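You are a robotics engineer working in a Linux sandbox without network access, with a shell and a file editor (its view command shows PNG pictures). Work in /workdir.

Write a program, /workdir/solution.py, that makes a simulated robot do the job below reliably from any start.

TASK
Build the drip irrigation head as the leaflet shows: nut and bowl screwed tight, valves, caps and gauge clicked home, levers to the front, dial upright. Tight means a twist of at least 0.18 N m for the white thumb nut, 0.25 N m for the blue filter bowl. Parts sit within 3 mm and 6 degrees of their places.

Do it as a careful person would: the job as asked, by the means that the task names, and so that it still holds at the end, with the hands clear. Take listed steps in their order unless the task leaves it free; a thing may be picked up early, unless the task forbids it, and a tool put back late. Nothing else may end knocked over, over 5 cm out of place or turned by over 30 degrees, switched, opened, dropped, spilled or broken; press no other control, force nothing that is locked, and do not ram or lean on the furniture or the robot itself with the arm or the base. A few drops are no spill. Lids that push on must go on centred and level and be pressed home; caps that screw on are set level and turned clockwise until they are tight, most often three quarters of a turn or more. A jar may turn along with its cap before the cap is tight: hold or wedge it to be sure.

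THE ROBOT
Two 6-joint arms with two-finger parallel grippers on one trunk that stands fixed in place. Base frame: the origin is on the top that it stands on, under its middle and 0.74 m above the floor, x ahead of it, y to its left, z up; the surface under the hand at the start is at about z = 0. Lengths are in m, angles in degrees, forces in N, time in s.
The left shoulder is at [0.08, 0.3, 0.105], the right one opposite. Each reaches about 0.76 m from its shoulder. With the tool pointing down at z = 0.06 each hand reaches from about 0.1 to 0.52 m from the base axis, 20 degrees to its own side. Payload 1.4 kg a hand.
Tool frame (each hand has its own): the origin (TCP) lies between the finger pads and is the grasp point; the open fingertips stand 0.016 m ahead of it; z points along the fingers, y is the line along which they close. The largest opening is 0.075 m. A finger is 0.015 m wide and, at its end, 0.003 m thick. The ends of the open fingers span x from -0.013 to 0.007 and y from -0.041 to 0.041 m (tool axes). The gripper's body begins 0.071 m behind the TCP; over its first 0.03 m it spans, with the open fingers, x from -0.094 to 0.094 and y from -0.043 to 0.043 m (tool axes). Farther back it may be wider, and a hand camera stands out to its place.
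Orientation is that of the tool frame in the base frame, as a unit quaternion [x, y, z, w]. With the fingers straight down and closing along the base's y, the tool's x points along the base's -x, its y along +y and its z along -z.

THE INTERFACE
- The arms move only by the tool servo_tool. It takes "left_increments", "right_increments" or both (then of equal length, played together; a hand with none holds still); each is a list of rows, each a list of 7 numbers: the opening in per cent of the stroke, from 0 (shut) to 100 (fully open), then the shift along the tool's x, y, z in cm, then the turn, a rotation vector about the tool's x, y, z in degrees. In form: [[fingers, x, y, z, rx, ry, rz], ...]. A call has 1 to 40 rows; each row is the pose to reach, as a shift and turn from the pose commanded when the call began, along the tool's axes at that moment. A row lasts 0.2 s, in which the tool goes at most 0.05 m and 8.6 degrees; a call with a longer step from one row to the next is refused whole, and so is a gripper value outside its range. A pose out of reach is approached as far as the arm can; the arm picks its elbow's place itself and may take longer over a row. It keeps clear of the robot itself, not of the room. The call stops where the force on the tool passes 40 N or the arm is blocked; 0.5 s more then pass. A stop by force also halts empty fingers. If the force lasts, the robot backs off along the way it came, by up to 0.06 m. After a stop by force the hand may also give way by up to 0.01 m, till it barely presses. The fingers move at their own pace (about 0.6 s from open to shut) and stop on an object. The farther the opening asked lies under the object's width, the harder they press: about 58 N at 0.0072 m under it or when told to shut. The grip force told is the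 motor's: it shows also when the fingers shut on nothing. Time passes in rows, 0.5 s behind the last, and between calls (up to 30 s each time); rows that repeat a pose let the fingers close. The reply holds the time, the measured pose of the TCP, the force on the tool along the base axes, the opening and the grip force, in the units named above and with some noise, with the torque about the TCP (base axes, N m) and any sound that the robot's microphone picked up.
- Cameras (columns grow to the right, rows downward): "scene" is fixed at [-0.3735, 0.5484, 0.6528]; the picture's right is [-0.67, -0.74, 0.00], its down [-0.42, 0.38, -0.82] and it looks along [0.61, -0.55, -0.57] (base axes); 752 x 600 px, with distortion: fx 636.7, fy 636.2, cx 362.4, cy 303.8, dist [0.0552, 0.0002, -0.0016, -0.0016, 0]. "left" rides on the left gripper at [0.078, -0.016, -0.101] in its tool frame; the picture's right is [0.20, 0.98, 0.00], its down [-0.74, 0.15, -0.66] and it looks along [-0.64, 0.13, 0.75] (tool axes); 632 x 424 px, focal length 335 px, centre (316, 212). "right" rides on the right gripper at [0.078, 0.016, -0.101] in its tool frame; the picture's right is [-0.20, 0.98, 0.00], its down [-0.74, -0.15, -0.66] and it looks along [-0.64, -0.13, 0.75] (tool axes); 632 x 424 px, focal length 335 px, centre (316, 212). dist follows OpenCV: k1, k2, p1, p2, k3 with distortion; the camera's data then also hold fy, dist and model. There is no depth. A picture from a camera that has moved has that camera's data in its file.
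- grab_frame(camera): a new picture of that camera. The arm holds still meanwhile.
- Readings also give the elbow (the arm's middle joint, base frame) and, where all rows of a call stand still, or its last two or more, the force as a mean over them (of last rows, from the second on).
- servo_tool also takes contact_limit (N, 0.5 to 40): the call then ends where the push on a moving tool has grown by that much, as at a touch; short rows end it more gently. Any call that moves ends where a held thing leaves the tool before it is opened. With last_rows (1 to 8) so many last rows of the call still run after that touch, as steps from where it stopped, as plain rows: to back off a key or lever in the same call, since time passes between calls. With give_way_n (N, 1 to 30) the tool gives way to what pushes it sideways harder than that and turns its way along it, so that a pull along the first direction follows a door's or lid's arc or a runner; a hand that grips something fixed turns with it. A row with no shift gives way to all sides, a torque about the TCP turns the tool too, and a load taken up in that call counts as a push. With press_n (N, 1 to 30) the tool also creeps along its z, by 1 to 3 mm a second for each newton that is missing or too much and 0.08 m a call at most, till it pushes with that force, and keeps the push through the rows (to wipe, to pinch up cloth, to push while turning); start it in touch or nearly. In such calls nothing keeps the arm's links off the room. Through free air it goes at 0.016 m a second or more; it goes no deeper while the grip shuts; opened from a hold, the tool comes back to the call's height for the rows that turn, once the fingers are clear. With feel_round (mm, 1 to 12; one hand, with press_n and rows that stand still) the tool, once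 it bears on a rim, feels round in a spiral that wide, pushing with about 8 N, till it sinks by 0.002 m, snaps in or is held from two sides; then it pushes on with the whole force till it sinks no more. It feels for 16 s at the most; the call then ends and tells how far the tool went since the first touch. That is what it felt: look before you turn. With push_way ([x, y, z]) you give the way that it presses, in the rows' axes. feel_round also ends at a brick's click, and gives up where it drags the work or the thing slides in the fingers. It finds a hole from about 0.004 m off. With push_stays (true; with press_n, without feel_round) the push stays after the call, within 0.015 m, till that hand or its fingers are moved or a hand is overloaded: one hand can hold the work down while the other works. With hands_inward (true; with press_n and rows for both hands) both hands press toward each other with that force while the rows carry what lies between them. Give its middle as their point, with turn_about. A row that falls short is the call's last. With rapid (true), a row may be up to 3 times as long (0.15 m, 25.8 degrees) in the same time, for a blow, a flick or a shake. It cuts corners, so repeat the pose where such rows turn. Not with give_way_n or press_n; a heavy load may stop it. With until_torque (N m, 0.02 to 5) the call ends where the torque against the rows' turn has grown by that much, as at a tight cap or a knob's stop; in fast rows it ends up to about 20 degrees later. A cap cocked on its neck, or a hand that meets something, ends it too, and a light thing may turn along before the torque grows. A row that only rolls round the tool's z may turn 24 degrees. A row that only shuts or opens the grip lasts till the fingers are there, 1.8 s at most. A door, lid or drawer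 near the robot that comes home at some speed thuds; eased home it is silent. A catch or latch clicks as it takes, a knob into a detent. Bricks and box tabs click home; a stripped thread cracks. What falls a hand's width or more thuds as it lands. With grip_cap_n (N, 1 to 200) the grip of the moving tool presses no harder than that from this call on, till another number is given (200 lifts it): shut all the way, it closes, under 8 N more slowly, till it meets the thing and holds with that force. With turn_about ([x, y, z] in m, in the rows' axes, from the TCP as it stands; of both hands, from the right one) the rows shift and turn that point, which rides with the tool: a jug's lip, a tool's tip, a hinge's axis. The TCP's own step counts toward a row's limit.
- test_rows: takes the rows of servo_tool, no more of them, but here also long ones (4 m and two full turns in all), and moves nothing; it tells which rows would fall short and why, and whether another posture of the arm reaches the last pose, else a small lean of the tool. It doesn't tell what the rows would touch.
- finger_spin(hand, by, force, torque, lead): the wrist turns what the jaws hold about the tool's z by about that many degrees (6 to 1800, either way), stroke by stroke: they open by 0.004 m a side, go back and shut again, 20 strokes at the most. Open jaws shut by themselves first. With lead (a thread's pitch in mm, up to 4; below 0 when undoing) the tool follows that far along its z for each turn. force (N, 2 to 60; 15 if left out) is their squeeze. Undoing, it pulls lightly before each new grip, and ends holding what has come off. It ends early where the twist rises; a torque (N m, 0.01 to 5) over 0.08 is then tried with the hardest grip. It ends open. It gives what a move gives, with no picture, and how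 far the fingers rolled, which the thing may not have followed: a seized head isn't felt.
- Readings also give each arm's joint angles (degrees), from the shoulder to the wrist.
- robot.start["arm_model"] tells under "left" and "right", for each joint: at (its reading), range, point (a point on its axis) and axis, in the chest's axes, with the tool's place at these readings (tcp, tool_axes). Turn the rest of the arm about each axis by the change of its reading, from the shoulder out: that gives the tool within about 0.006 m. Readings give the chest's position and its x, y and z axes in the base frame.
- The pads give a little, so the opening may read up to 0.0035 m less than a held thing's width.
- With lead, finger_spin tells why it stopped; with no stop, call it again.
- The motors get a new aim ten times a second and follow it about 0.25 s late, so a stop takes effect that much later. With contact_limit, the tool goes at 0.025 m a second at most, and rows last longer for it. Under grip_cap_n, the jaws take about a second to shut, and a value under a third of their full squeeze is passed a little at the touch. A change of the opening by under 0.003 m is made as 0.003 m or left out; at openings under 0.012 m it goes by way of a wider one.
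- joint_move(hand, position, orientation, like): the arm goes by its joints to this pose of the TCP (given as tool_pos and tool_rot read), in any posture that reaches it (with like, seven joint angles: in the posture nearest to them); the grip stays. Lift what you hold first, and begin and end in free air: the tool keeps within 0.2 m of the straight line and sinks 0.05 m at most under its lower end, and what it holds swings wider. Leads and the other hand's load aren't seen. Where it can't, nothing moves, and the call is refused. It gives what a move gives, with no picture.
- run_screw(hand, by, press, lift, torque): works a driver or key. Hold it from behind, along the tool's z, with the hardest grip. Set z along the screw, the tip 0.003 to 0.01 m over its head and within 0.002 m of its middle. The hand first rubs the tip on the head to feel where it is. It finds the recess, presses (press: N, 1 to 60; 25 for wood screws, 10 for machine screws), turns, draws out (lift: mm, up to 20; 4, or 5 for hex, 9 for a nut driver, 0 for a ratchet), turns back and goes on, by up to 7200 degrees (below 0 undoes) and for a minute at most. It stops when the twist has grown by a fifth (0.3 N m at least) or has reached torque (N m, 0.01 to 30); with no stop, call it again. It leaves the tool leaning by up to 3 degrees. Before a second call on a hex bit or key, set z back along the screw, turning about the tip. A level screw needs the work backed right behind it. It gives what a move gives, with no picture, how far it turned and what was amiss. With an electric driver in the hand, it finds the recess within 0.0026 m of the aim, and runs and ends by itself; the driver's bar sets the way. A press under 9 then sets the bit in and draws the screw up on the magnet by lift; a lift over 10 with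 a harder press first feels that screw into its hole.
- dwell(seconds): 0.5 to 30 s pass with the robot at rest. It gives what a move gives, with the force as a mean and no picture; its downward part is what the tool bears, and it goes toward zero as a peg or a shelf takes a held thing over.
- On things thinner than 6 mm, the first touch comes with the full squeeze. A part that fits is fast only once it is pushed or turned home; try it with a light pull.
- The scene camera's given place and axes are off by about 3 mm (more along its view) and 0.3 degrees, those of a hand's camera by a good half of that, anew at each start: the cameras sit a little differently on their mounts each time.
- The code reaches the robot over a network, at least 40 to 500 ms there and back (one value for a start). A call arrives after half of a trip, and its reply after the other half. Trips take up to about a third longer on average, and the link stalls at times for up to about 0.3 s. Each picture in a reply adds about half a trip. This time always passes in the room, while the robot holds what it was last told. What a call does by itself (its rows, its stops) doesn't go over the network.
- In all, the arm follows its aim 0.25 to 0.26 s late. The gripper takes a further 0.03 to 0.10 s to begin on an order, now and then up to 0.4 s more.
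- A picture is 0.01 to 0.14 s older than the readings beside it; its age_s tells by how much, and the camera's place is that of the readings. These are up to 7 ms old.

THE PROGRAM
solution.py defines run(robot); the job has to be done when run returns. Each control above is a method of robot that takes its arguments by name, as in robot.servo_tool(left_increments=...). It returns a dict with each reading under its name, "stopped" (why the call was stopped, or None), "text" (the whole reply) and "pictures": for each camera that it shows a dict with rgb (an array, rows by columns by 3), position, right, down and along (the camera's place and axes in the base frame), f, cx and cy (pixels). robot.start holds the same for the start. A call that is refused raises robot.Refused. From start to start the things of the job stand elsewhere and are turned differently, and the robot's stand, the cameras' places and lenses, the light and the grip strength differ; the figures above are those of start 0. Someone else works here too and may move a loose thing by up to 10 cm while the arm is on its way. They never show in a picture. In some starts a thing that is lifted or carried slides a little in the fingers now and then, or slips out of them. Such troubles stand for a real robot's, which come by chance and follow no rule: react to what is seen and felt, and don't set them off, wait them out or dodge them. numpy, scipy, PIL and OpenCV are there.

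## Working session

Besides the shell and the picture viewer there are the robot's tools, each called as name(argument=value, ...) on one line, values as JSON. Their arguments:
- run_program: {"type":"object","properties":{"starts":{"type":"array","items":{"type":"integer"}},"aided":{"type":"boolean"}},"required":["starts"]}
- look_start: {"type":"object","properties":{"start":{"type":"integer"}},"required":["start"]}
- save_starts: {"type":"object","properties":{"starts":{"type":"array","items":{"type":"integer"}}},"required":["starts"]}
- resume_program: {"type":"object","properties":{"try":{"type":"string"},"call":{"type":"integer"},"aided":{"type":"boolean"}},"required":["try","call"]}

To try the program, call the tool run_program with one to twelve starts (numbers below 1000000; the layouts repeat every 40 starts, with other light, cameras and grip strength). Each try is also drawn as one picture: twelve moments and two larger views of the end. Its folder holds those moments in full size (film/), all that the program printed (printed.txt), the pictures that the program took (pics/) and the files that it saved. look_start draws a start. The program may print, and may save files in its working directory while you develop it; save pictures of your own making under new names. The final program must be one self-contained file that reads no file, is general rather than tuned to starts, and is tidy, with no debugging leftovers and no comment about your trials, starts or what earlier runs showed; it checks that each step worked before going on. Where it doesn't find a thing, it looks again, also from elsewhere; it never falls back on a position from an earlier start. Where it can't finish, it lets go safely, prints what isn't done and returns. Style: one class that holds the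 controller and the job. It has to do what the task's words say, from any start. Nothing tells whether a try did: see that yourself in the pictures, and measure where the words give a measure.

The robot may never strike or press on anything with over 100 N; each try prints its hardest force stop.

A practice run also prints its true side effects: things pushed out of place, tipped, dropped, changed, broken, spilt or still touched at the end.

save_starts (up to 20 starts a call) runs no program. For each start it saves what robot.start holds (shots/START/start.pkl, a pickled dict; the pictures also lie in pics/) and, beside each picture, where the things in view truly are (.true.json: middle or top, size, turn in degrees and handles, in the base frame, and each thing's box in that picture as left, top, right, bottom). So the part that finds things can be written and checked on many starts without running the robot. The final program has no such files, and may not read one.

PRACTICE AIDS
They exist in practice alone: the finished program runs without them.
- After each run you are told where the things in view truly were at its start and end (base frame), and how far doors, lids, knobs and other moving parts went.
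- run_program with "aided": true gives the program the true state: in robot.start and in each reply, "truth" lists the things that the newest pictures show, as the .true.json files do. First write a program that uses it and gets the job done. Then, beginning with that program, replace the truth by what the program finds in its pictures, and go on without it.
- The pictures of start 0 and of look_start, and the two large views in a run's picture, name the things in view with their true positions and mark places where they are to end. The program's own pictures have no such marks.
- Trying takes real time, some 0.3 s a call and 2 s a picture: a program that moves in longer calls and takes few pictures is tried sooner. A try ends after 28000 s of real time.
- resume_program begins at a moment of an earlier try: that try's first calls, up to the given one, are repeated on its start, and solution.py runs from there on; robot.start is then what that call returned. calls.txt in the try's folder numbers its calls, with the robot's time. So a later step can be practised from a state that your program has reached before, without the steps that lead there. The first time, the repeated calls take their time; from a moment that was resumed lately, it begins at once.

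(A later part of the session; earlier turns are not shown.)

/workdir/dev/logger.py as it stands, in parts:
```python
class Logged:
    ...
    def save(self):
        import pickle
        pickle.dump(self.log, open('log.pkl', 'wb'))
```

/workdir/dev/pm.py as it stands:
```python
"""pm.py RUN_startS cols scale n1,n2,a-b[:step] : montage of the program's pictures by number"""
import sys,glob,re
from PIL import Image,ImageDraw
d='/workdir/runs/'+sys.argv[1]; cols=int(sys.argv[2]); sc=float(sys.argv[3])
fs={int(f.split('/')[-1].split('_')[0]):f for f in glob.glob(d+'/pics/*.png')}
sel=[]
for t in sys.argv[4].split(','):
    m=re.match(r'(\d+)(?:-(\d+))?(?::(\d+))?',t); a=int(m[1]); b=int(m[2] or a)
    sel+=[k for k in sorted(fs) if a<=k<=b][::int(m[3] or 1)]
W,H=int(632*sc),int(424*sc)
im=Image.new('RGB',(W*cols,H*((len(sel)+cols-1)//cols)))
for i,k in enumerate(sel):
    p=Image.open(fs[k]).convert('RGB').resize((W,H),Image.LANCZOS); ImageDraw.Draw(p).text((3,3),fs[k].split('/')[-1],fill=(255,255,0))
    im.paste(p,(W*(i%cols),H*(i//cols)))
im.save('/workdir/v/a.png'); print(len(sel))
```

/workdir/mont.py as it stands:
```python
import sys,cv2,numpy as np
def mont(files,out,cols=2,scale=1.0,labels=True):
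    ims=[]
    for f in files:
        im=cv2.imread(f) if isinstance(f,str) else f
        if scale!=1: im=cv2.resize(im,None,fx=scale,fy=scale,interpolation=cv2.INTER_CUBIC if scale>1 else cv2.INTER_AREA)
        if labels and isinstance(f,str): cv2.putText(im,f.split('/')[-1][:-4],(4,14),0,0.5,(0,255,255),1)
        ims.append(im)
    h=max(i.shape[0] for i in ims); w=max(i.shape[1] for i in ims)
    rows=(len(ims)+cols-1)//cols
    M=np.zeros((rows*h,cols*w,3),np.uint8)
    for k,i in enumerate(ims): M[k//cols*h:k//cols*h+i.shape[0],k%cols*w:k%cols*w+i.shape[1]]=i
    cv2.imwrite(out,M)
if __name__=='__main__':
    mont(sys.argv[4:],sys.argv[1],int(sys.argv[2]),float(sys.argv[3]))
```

View /workdir/v/a.png

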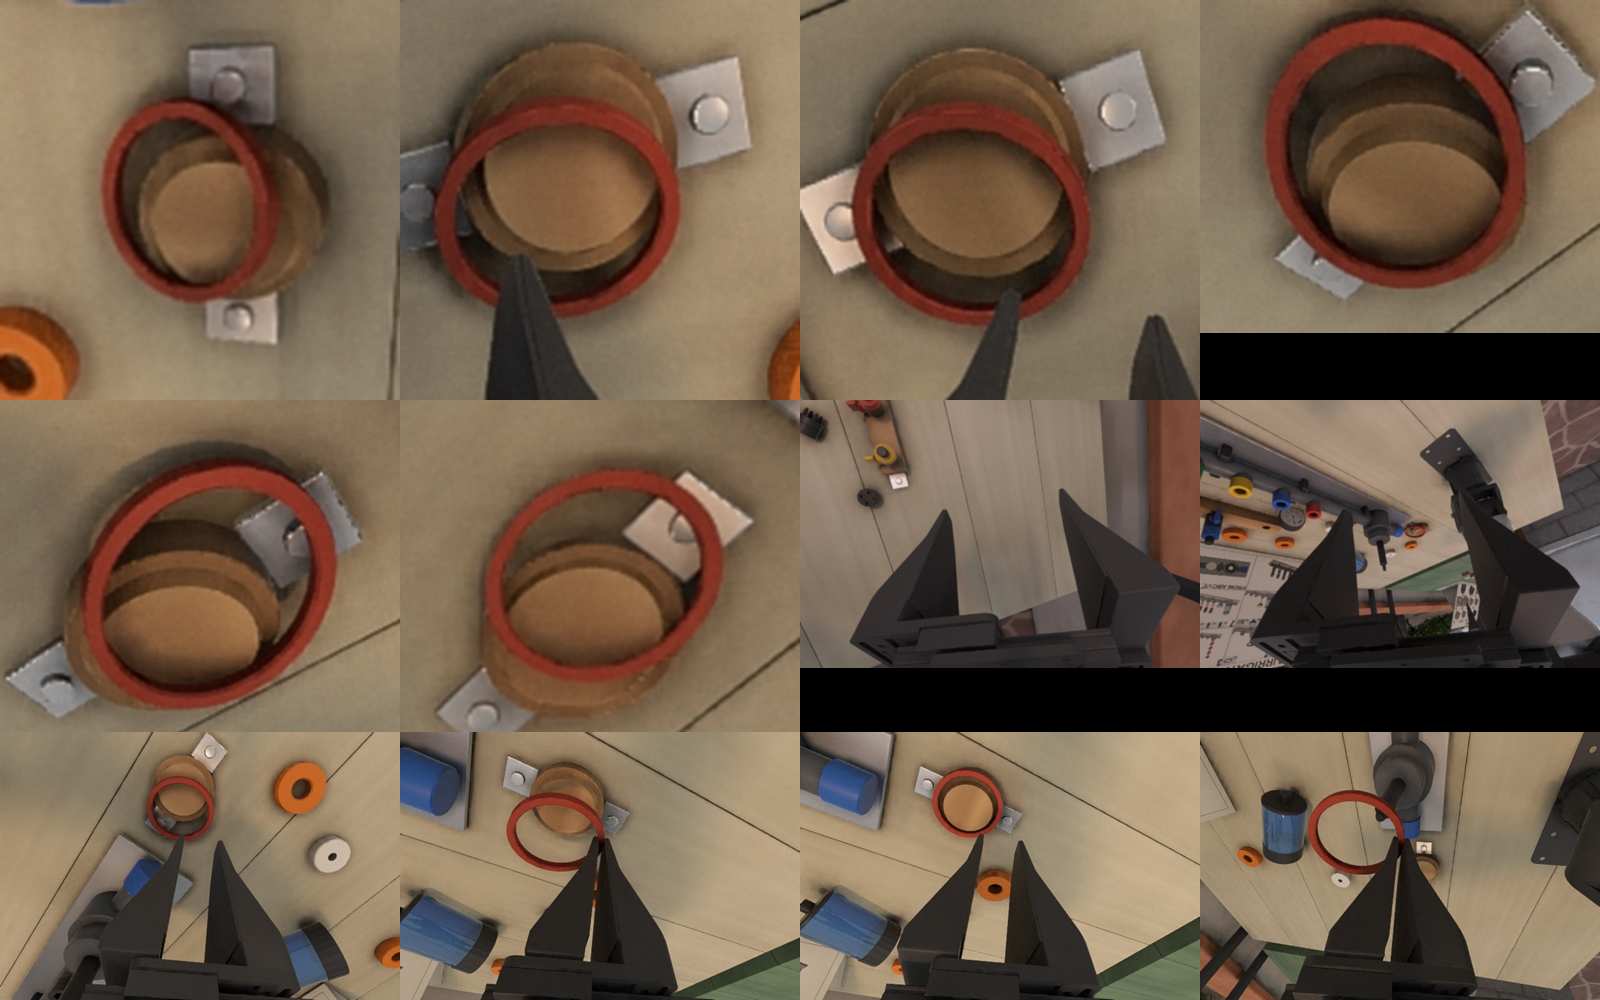

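```bash
cd /workdir && cat dev/slips.py | head -30; cat dev/lib.py dev/e13.py dev/x_dev.py dev/logger.py dev/state.py | cut -c1-220
```

```text
"""slips.py RUN..: calls in which the gap of a closed grip changed"""
import sys,glob,pickle,numpy as np
for pat in sys.argv[1:]:
  for f in sorted(glob.glob('/workdir/runs/%s*/log.pkl'%pat)):
    try: L=pickle.load(open(f,'rb'))
    except Exception: continue
    st={}; picks=0
    for n,kw,r in L:
        if n!='servo_tool' or 't' not in r: continue
        nm=[k for k in kw if k.endswith('increments')][0].split('_')[0]; op=kw[nm+'_increments'][-1][0]; g=r[nm+'_finger_gap']*1e3; z=r[nm+'_tool_pos'][2]*1e3
        if op>0: st.pop(nm,None); continue
        if nm not in st: st[nm]=dict(g=g,z=z,k=0,t=r['t']); picks+=1; continue
        s=st[nm]; s['k']+=1
        if abs(g-s['g'])>2.5 or 'left the tool' in r['text']:
            print(f.split('/')[-2],'t %.0f call %d after grip (%.0fs), gap %.1f->%.1f, z %.0f->%.0f'%(r['t'],s['k'],r['t']-s['t'],s['g'],g,s['z'],z),'left' if 'left the tool' in r['text'] else '',r.get('heard') or ''); s['g']=g
import sys,glob,os
sys.path.insert(0,'/workdir/dev')
from util import *
_src=''.join(open(_f).read() for _f in sorted(glob.glob('/workdir/src/[0-8]*.py')))
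_all='/tmp/all_%d.py'%(hash(_src)%7 if 0 else 0); open(_all,'w').write(_src)
exec(compile(_src,_all,'exec'))
def draw(view,edges,match=None,scale=2,img=None,col=None):
    im=img if img is not None else cv2.resize(np.clip(view.image*1.15,0,255).astype(np.uint8)[:,:,::-1],None,fx=scale,fy=scale,interpolation=cv2.INTER_CUBIC)
    px=(project(view,edges.points)+0.5)*scale-0.5
    for k,p in enumerate(px):
        c=col or ((0,255,0) if match is None or match[k]>0.4 else (0,0,255))
        cv2.circle(im,(int(round(p[0]*16)),int(round(p[1]*16))),12,c,-1,cv2.LINE_AA,4)
    return im
def runlog(run):
    """yields (kind, kw, reply, png files) """
    L=pickle.load(open(run+'/log.pkl','rb'))
    return L
def runpics(run):
    """list of (png, camera, last readings, index in log)"""
    L=runlog(run); files=sorted(glob.glob(run+'/pics/*.png'),key=lambda f:int(os.path.basename(f).split('_')[0]))
    files=[f for f in files if not os.path.basename(f).startswith('000_')]
    out=[];k=0;last=None
    for i,(n,kw,r) in enumerate(L):
        if 't' in r: last=r
        if n=='grab_frame':
            if k<len(files): out.append((files[k],kw['camera'],last,i))
            k+=1
    return out,L
def go(robot):
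    import time; t0=time.process_time(); w0=time.time()
    A=Assembler(robot)
    class Out(Exception): pass
    read=A.read
    def capped(reply):
        if reply.get('t',0)>CAP_T: raise Out()
        return read(reply)
    A.read=capped
    try:
        A.prepare(); print('prepared',clock(A),[p.kind.name for p in A.parts])
        for seat in A.seats:
            print('==',seat.kind.name,'t %.0f cpu %.0f wall %.0f'%(clock(A),time.process_time()-t0,time.time()-w0))
            t1=clock(A); A.failed,A.places_used,A.last_seen=[],[],None
            if not A.persist(lambda:A.advance(seat),lambda:seat.done or clock(A)-t1>(520 if seat.thread else 330),5) or not seat.done:
                print('GAVE UP',seat.kind.name); A.clear_away()
                if seat.kind in (NUT,BOWL) or A.busy.load is not None: break
                seat.done=True
            robot.save()
        print('== end t %.0f cpu %.0f wall %.0f'%(clock(A),time.process_time()-t0,time.time()-w0))
        A.clear_away()
    except Out: print('OUT OF TIME')
    except Exception:
        import traceback; print('CRASH',traceback.format_exc())
CAP_T=2400
KIND_OF={'ring':RING,'pack':PACK,'nut':NUT,'cap':CAP,'bowl':BOWL,'gauge':GAUGE,'head':HEAD}
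def kind_of(t):
    w=t['name'].split(); return VALVES[w[0]] if w[-1]=='valve' else KIND_OF.get(w[-1])
def true_origin(A):
    c=[t for t in A.robot.start['truth'] if 'ring' in t['name']]
    if c: return np.array([c[0]['centre'][0]+0.02,c[0]['centre'][1]-0.29,0])
    if not hasattr(A,'origin0'):
        c=[t for t in (A.truth or []) if 'ring' in t['name']]
        if not c: return A.bench[:3,3]
        A.origin0=np.array([c[0]['centre'][0]+0.02,c[0]['centre'][1]-0.29,0])
    return A.origin0
def versus(A,kind,p):
    if not A.truth or not A.robot.start.get('truth'): return ''
    c=[t for t in A.truth if kind_of(t) is kind]
    if not c: return '| -'
    mid=apply(pose(true_origin(A))@inverse(A.bench)@p,kind.middle+[-0.008*kind.lever,0,0])
    t=min(c,key=lambda t:length(mid-t['centre']))
    return '| T d=%s yaw %.0f tilt %.0f z %.0f'%(((t['centre']-mid)/MM).round(0),t['yaw'],t['tilt'],t['foot_top_z'][0]/MM)
def clock(A): return [r['t'] for n,k,r in A.robot.log if 't' in r][-1]
class Logged:
    """dev only: records every call and reply"""
    def __init__(self, robot):
        self._r = robot; self.Refused = robot.Refused; self.start = robot.start
        self.log = [('start', {}, self._strip(robot.start))]
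    def _strip(self, r):
        d = {k: v for k, v in r.items() if k != 'pictures'}
        d['pictures'] = {c: {k: v for k, v in p.items() if k != 'rgb'} for c, p in r.get('pictures', {}).items()}
        return d
    def __getattr__(self, name):
        f = getattr(self._r, name)
        def call(**kw):
            try:
                r = f(**kw)
            except self.Refused as e:
                self.log.append((name, kw, {'refused': str(e)})); raise
            self.log.append((name, kw, self._strip(r)))
            return r
        return call
    def note(self, what, /, **kw):
        self.log.append(('note:' + what, kw, {}))
    def save(self):
        import pickle
        pickle.dump(self.log, open('log.pkl', 'wb'))
"""restore(run,pic): an Assembler as it was at that look, and the view"""
from ov import *
class R:
    def note(self,*a,**k): pass
def restore(name,pic):
    run=sorted(glob.glob(f'/workdir/runs/{name}*'),key=len)[0]; pics,L=runpics(run)
    r=R(); r.start=dict(L[0][2]); r.start['pictures']={c:loadpic(f'{run}/pics/000_{c}.png') for c in ('scene','left','right')}
    A=Assembler(r); A.versus=lambda *a:''
    f,c,last,i=[p for p in pics if int(os.path.basename(p[0]).split('_')[0])==pic][0]
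    j=[k for k in range(i+1,i+3) if L[k][0]=='note:look'][0]; n=L[j][1]
    A.read(last)
    for arm in A.arms:
        for x in L[:j+1]:
            if x[0]=='note:look' and x[1]['arm']==arm.name and x[1]['sighting'] is not None:
                arm.sightings.append(x[1]['sighting'])
                if len(arm.sightings)<8: calibrate(arm)
        if arm.sightings: calibrate(arm); calibrate(arm)
        arm.aim=arm.q.copy()
    A.bench,A.leaflet=n['bench'],n['leaflet']; A.make_seats()
    A.parts=[SimpleNamespace(kind=KN[k],pose=P,fitted=ft,quality=2.0,turn_known=True) for k,P,ft in n['parts']]
    for p in A.parts:
        if p.fitted: min((s for s in A.seats if s.kind is p.kind and not s.done),key=lambda s:length(s.pose[:3,3]-p.pose[:3,3])).done=True
    arm=A.busy=[a for a in A.arms if a.name==n['arm']][0]; arm.q,arm.play=n['q'],n['play']
    if n['load']:
        arm.load=SimpleNamespace(kind=KN[n['load'][0]],grasp=n['load'][1],gripped=n['load'][1],turn_known=True,troubles=0,fitted=False,quality=2.0,gap=arm.gap)
    v=view_of(f,n); v.robot=n['robot']; v.anchored=n['anchored']; A.truth=L[i][2].get('truth')
    return A,arm,v
```

```bash
cd /workdir && for s in 304 313 317 310 298; do echo $s; ls runs/035_start$s/pics/*.png | xargs -n1 basename | sort -n | tr '\n' ' ' | sed 's/.png//g; s/_left/L/g; s/_right/R/g' | awk '{for(i=1;i<=NF;i++){n=$i+0; if(n-p>60) printf("[gap %d-%d] ",p,n); p=n}}'; echo; done
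```

```text
304
[gap 580-671] 
313
[gap 253-322] 
317
[gap 216-289] 
310
[gap 221-315] 
298
[gap 238-300] 
```

```bash
cd /workdir && python3 dev/slips.py 028 029 030 031 032 033 034 2>&1 | cut -c1-150 | head -60; python3 dev/pm.py 035_start304 6 0.42 730-830
```

```text
030_start107 t 630 call 9 after grip (24s), gap 34.8->0.0, z 146->145 left 
030_start84 t 1100 call 1 after grip (2s), gap 21.8->10.0, z 66->92  
030_start84 t 1114 call 8 after grip (16s), gap 10.0->0.0, z 66->126 left 
030_start95 t 1174 call 1 after grip (2s), gap 22.0->10.3, z 69->101  
030_start95 t 1180 call 3 after grip (8s), gap 10.3->0.0, z 69->191 left 
032_start159 t 1092 call 1 after grip (2s), gap 22.1->10.2, z 64->88  
033_start188 t 1074 call 1 after grip (2s), gap 22.1->11.1, z 64->93  
034_start241 t 661 call 2 after grip (4s), gap 56.1->0.0, z 46->198 left thud
16
```

View /workdir/v/a.png

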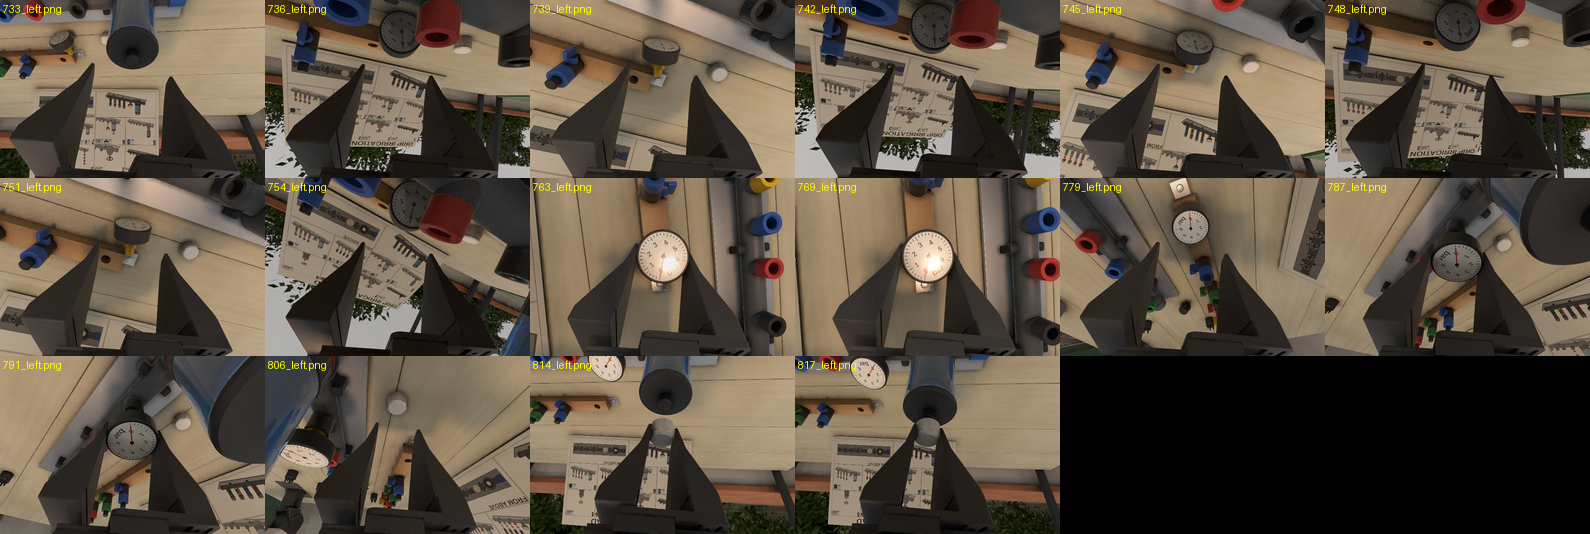

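```bash
cd /workdir && python3 dev/pm.py 035_start310 6 0.42 315-395
```

```text
29
```

View /workdir/v/a.png

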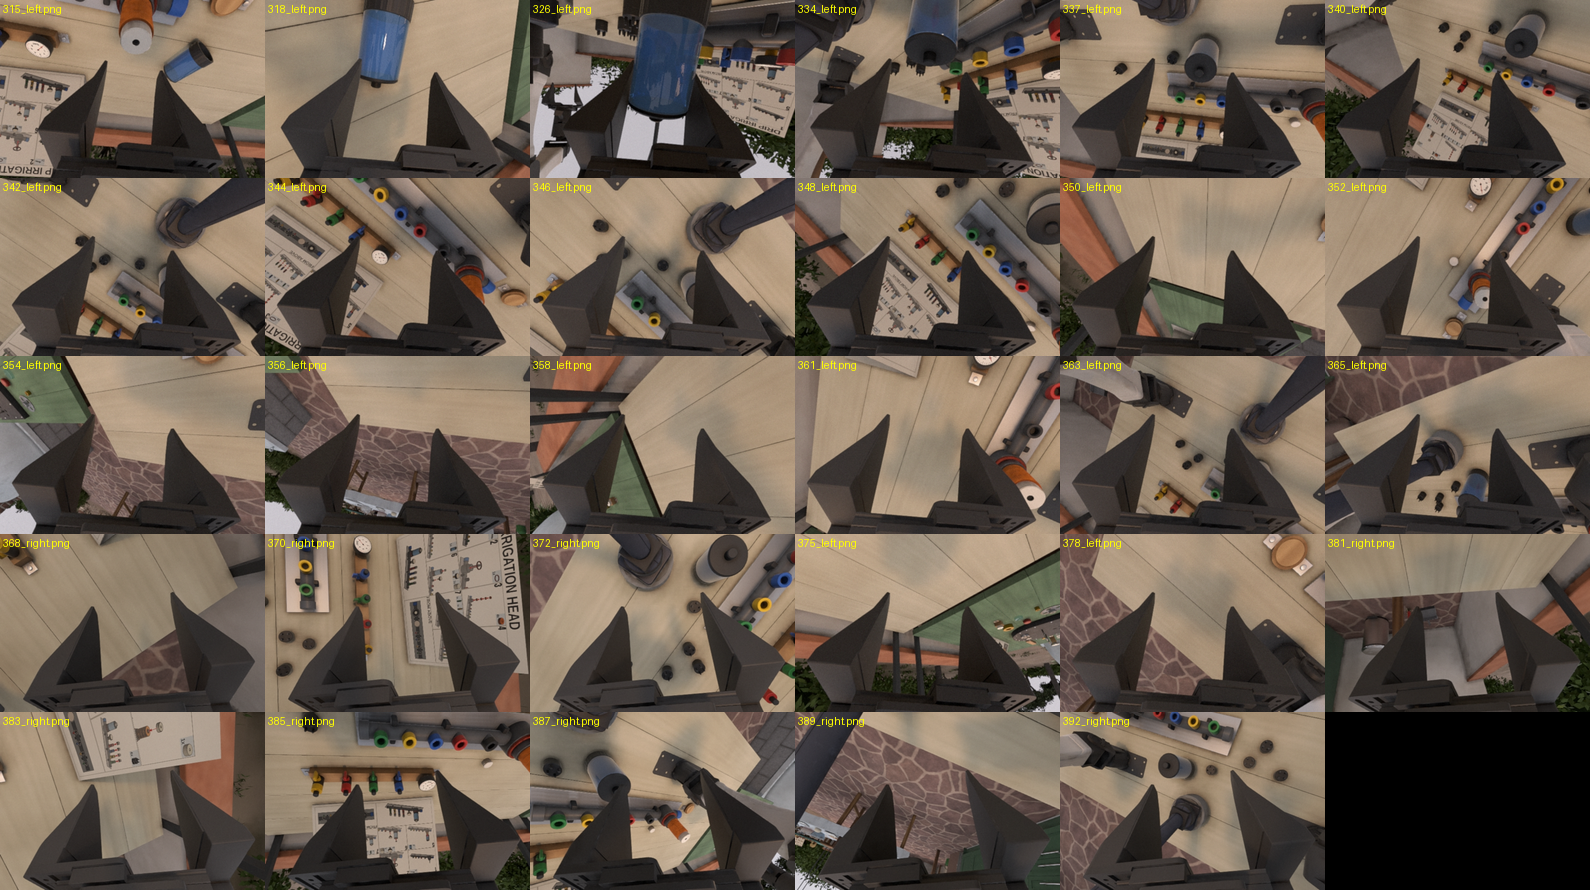

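```bash
cd /workdir && python3 dev/pm.py 035_start317 6 0.42 360-440 && cp v/a.png v/b.png && python3 dev/pm.py 035_start313 6 0.42 385-440 && python3 - <<'EOF'
from PIL import Image
a,b=Image.open('/workdir/v/a.png'),Image.open('/workdir/v/b.png')
im=Image.new('RGB',(a.width,a.height+b.height+10)); im.paste(a,(0,0)); im.paste(b,(0,a.height+10)); im.save('/workdir/v/a.png')
EOF
```

```text
17
9
```

View /workdir/v/a.png

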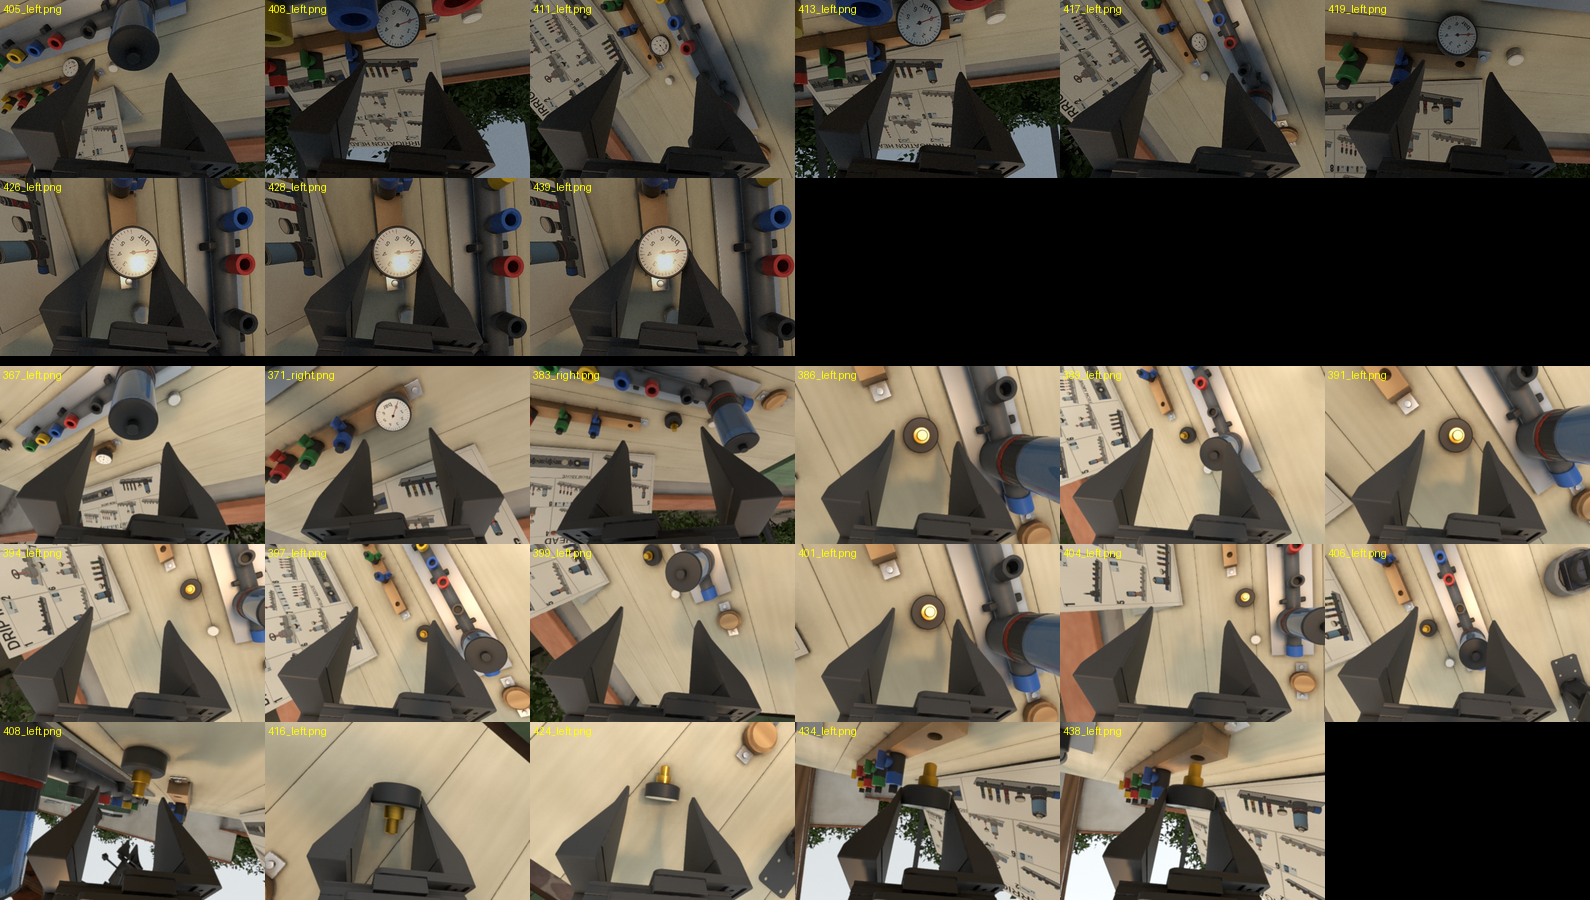

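save_starts(starts=[304,317,310])

```text
shots/304: start.pkl, pics/000_scene.true.json, pics/000_right.true.json, pics/000_left.true.json
shots/317: start.pkl, pics/000_scene.true.json, pics/000_right.true.json, pics/000_left.true.json
shots/310: start.pkl, pics/000_scene.true.json, pics/000_right.true.json, pics/000_left.true.json
```

```bash
cd /workdir && cat dev/util.py dev/ov.py | cut -c1-200; cat runs/035_start304/pics/070_left.json | head -c 600
```

```text
import sys; sys.path.insert(0,'/workdir'); sys.path.insert(0,'/workdir/dev')
import numpy as np, cv2, json, pickle, glob
from scipy.spatial.transform import Rotation as Rot
from mont import mont
np.set_printoptions(precision=4,suppress=True,linewidth=190)
def loadpic(png):
    d=json.load(open(png[:-4]+'.json')); d['rgb']=cv2.imread(png)[:,:,::-1].copy(); return d
def truth(s):
    th={}
    for c in ['scene','left','right']:
        for t in json.load(open(f'/workdir/shots/{s}/pics/000_{c}.true.json'))['things']:
            th[(t['name'],tuple(t['centre']))]=t
    return list(th.values())
def origin(s):
    c=[t for t in truth(s%40) if 'ring' in t['name']][0]['centre']
    return np.array([c[0]+0.02,c[1]-0.29,0])
def proj(d,P):
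    R=np.array([d['right'],d['down'],d['along']]); X=(np.asarray(P)-d['position'])@R.T
    K=np.array([[d['f'],0,d['cx']],[0,d.get('fy',d['f']),d['cy']],[0,0,1]])
    return cv2.projectPoints(X.reshape(-1,3),np.zeros(3),np.zeros(3),K,np.array(d.get('dist',[0]*5),float))[0].reshape(X.shape[:-1]+(2,))
"""ov.py out cols scale RUN:pic[,pic..] ... : pictures with the model edges drawn (o) or plain"""
from lib import *
KN={k.name:k for k in KINDS}
def looks(run):
    run=sorted(glob.glob(f'/workdir/runs/{run}*'),key=len)[0]; pics,L=runpics(run); out={}
    for f,c,r,i in pics:
        n=[x for x in L[i+1:i+3] if x[0]=='note:look']
        if n: out[int(os.path.basename(f).split('_')[0])]=(f,n[0][1],L[i][2],L[i+1:i+5])
    return out
def view_of(f,n):
    v=make_view(loadpic(f)); v.pose=n['camera']; v.screens=hand_screens(n['tool'],n['gap']); return v
if __name__=='__main__':
    out,cols,scale=sys.argv[1],int(sys.argv[2]),float(sys.argv[3]); ims=[]
    for a in sys.argv[4:]:
        run,ps=a.split(':'); Ls=looks(run)
        for p in ps.split(','):
            f,n,_,after=Ls[int(p.rstrip('o'))]; v=view_of(f,n)
            im=cv2.resize(np.clip(v.image*1.15,0,255).astype(np.uint8)[:,:,::-1],None,fx=scale,fy=scale,interpolation=cv2.INTER_CUBIC)
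            if p.endswith('o'):
                S=joined(placed(FIXTURES,n['bench']),*[placed(KN[k].shape,P) for k,P,_ in n['parts'] if P is not None])
                if n.get('load'):
                    P=[x[1]['pose'] for x in after if x[0]=='note:load']; S=joined(S,placed(KN[n['load'][0]].shape,P[0] if P else n['tool']@n['load'][1]))
                im=draw(v,expected_edges(v,S),None,scale,im)
            cv2.putText(im,run+':'+p,(4,14),0,0.5,(0,255,255),1); ims.append(im)
    while len(ims)%cols: ims.append(0*ims[0])
    cv2.imwrite(out,np.vstack([np.hstack(ims[k:k+cols]) for k in range(0,len(ims),cols)]))
{"position": [0.2276, 0.3729, 0.233], "right": [0.2277, 0.9707, 0.0773], "down": [0.9399, -0.2399, 0.2429], "along": [0.2543, 0.0173, -0.9669], "f": 335.1, "cx": 316.0, "cy": 212.0, "age_s": 0.043}
```

```bash
cd /workdir && head -c 900 dev/e14.py; echo ------; head -c 700 dev/e15.py; echo ------; head -c 700 dev/e16.py; echo; cat dev/x_starts.py | cut -c1-200 | head; cat dev/sum.py | cut -c1-220; cat dev/brief.py | cut -c1-200
```

```text
VARS={
 'V1':((68,3,2,8,3),(66,-3,-3,7,3),(65,-4,-5,2,2),(65,-1,-3,1,1.5)),
 'V2':((70,0,3,0,8),(66,0,3,0,8),(66,0,-5,0,7),(65,0,-6,0,2),(65,0,-3,0,1.5)),
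 'V3':((68,2,2.5,6,6),(66,-3,-4,6,6),(65,-3,-6,1,2),(65,0,-3,0,1.5)),
 'V4':((68,0,0,0,2),(63,0,0,0,2),(63,4,-3,0,2),(63,0,-7,0,2),(63,-4,-3,0,2),(63,0,-3,0,1.5)),
}
def ringtruth(A,target):
    t=[t for t in A.truth or [] if 'ring' in t['name']]
    if not t: return None
    t=t[0]; c=apply(A.bench@pose(-true_origin(A)),t['centre'])
    return (c-target[:3,3])/MM+[0,0,target[2,3]/MM],t['tilt']
def go(robot):
    A=Assembler(robot); n=start_no(robot)
    try:
        A.prepare(); seat=A.seats[0]
        part=seat.part=A.choose_part(seat); A.pick_up(part,A.reach_for(part,seat)); arm=A.busy
        place,target=A.carry(arm)
        if not place.final: print('not final'); return
        tool=A.holding_at(arm,target); low=-tool[:3,0]; out=------
def go(robot):
    A=Assembler(robot)
    try:
        A.prepare(); seat=A.seats[0]; print('prepared',clock(A))
        print('OK' if A.persist(lambda:A.advance(seat),lambda:seat.done or clock(A)>420,4) and seat.done else 'FAILED',clock(A))
    except Exception:
        import traceback; print('CRASH',traceback.format_exc())
------
def go(robot):
    import time, pickle
    A=Assembler(robot); A.find_bench()
    rng=np.random.default_rng(int(abs(A.bench[1,3])*1e5)+int(time.time())%1000)
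    for arm in A.arms: A.travel(arm,parked_posture(arm))
    out=[]; w0=time.time()
    while time.time()-w0<330:
        arm=A.arms[rng.integers(2)]; other=A.other(arm); mode=rng.choice(['own','own','other','mast'])
        base={'own':arm.base,'other':other.base,'mast':np.zeros(3)}[mode]
        for _ in range(2000):
            az=rng.uniform(-115,115)*DEG if mode=='own' else rng.uniform(-100,100)*DEG
            r=rng.uniform(0.04,0.24) if mode=='own' else rng.uniform(0.06,0.25); p=base*[1,1,0]+r*heading(az)+rng.choice([0.012,0.02,0
STARTS={(np.float64(-0.37), np.float64(0.55), np.float64(0.65)): 0, (np.float64(-0.24), np.float64(0.68), np.float64(1.22)): 1, (np.float64(-0.14), np.float64(0.85), np.float64(1.08)): 2, (np.float64(
def start_no(robot):
    p=np.array(robot.start["pictures"]["scene"]["position"]); return STARTS[min(STARTS,key=lambda k:length(p-k))]
"""sum.py RUN: per start, seat times and troubles"""
import sys,glob,re
for d in sorted(glob.glob('/workdir/runs/%s_start*'%sys.argv[1]),key=lambda d:int(d.split('start')[1])):
    out=[];t0=None;name=None;tr=[]
    try: lines=open(d+'/dbg.txt').read().splitlines()
    except FileNotFoundError: print(d,'no dbg'); continue
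    last=''
    for l in lines:
        m=re.match(r'== (.*) t (\d+) cpu (\d+) wall (\d+)',l)
        if m:
            if name: out.append('%s%d%s'%(name,int(m[2])-t0,'['+';'.join(tr)+']' if tr else ''))
            name,t0,tr=m[1][:2],int(m[2]),[]; last='t%s cpu%s wall%s'%(m[2],m[3],m[4])
        elif l.startswith(('Trouble','GAVE','OUT','CRASH')):
            x=l.replace('Trouble: ','').replace('the ','').rstrip('.')[:60]
            if tr and tr[-1].rstrip('+')==x: tr[-1]+='+'
            else: tr.append(x)
    out.append('%s%s'%(name,'['+';'.join(tr)+']' if tr else ''))
    print(d.split('_')[1],last,' '.join(out))
"""brief.py RUN START 'from regex' n [skip regex]: compact log lines"""
import sys,re
L=open('/workdir/runs/%s_start%s/dbg.txt'%tuple(sys.argv[1:3])).read().splitlines()
pat,_,k=sys.argv[3].partition('#'); idx=[i for i,l in enumerate(L) if re.search(pat,l)][int(k or 0)]
skip=sys.argv[5] if len(sys.argv)>5 else 'zzzz'; n=0
for l in L[idx:]:
    if re.search(skip,l): continue
    l=re.sub(r'-?\d+\.\d+',lambda m:('%.2f' if abs(float(m[0]))<1 and ('load' in l[:7] and m.start()<10 or 'firm' in l or 'score' in l and m.start()<35 or 'stroke' in l) else '%.1f')%float(m[0]),l)
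    if '--slid' not in sys.argv: l=re.sub(r'slid (\S+) \[.*?\]',r's\1',l)
    l=re.sub(r'(\d)\.(?=[ \]])',r'\1',l); l=re.sub(r'\s+',' ',l).replace('[ ','[').replace(' ]',']').replace('| T d=','T').replace(' yaw ',' y').replace(' tilt ',' t')
    print(l.strip()[:170]); n+=1
    if n>=int(sys.argv[4]): break
```

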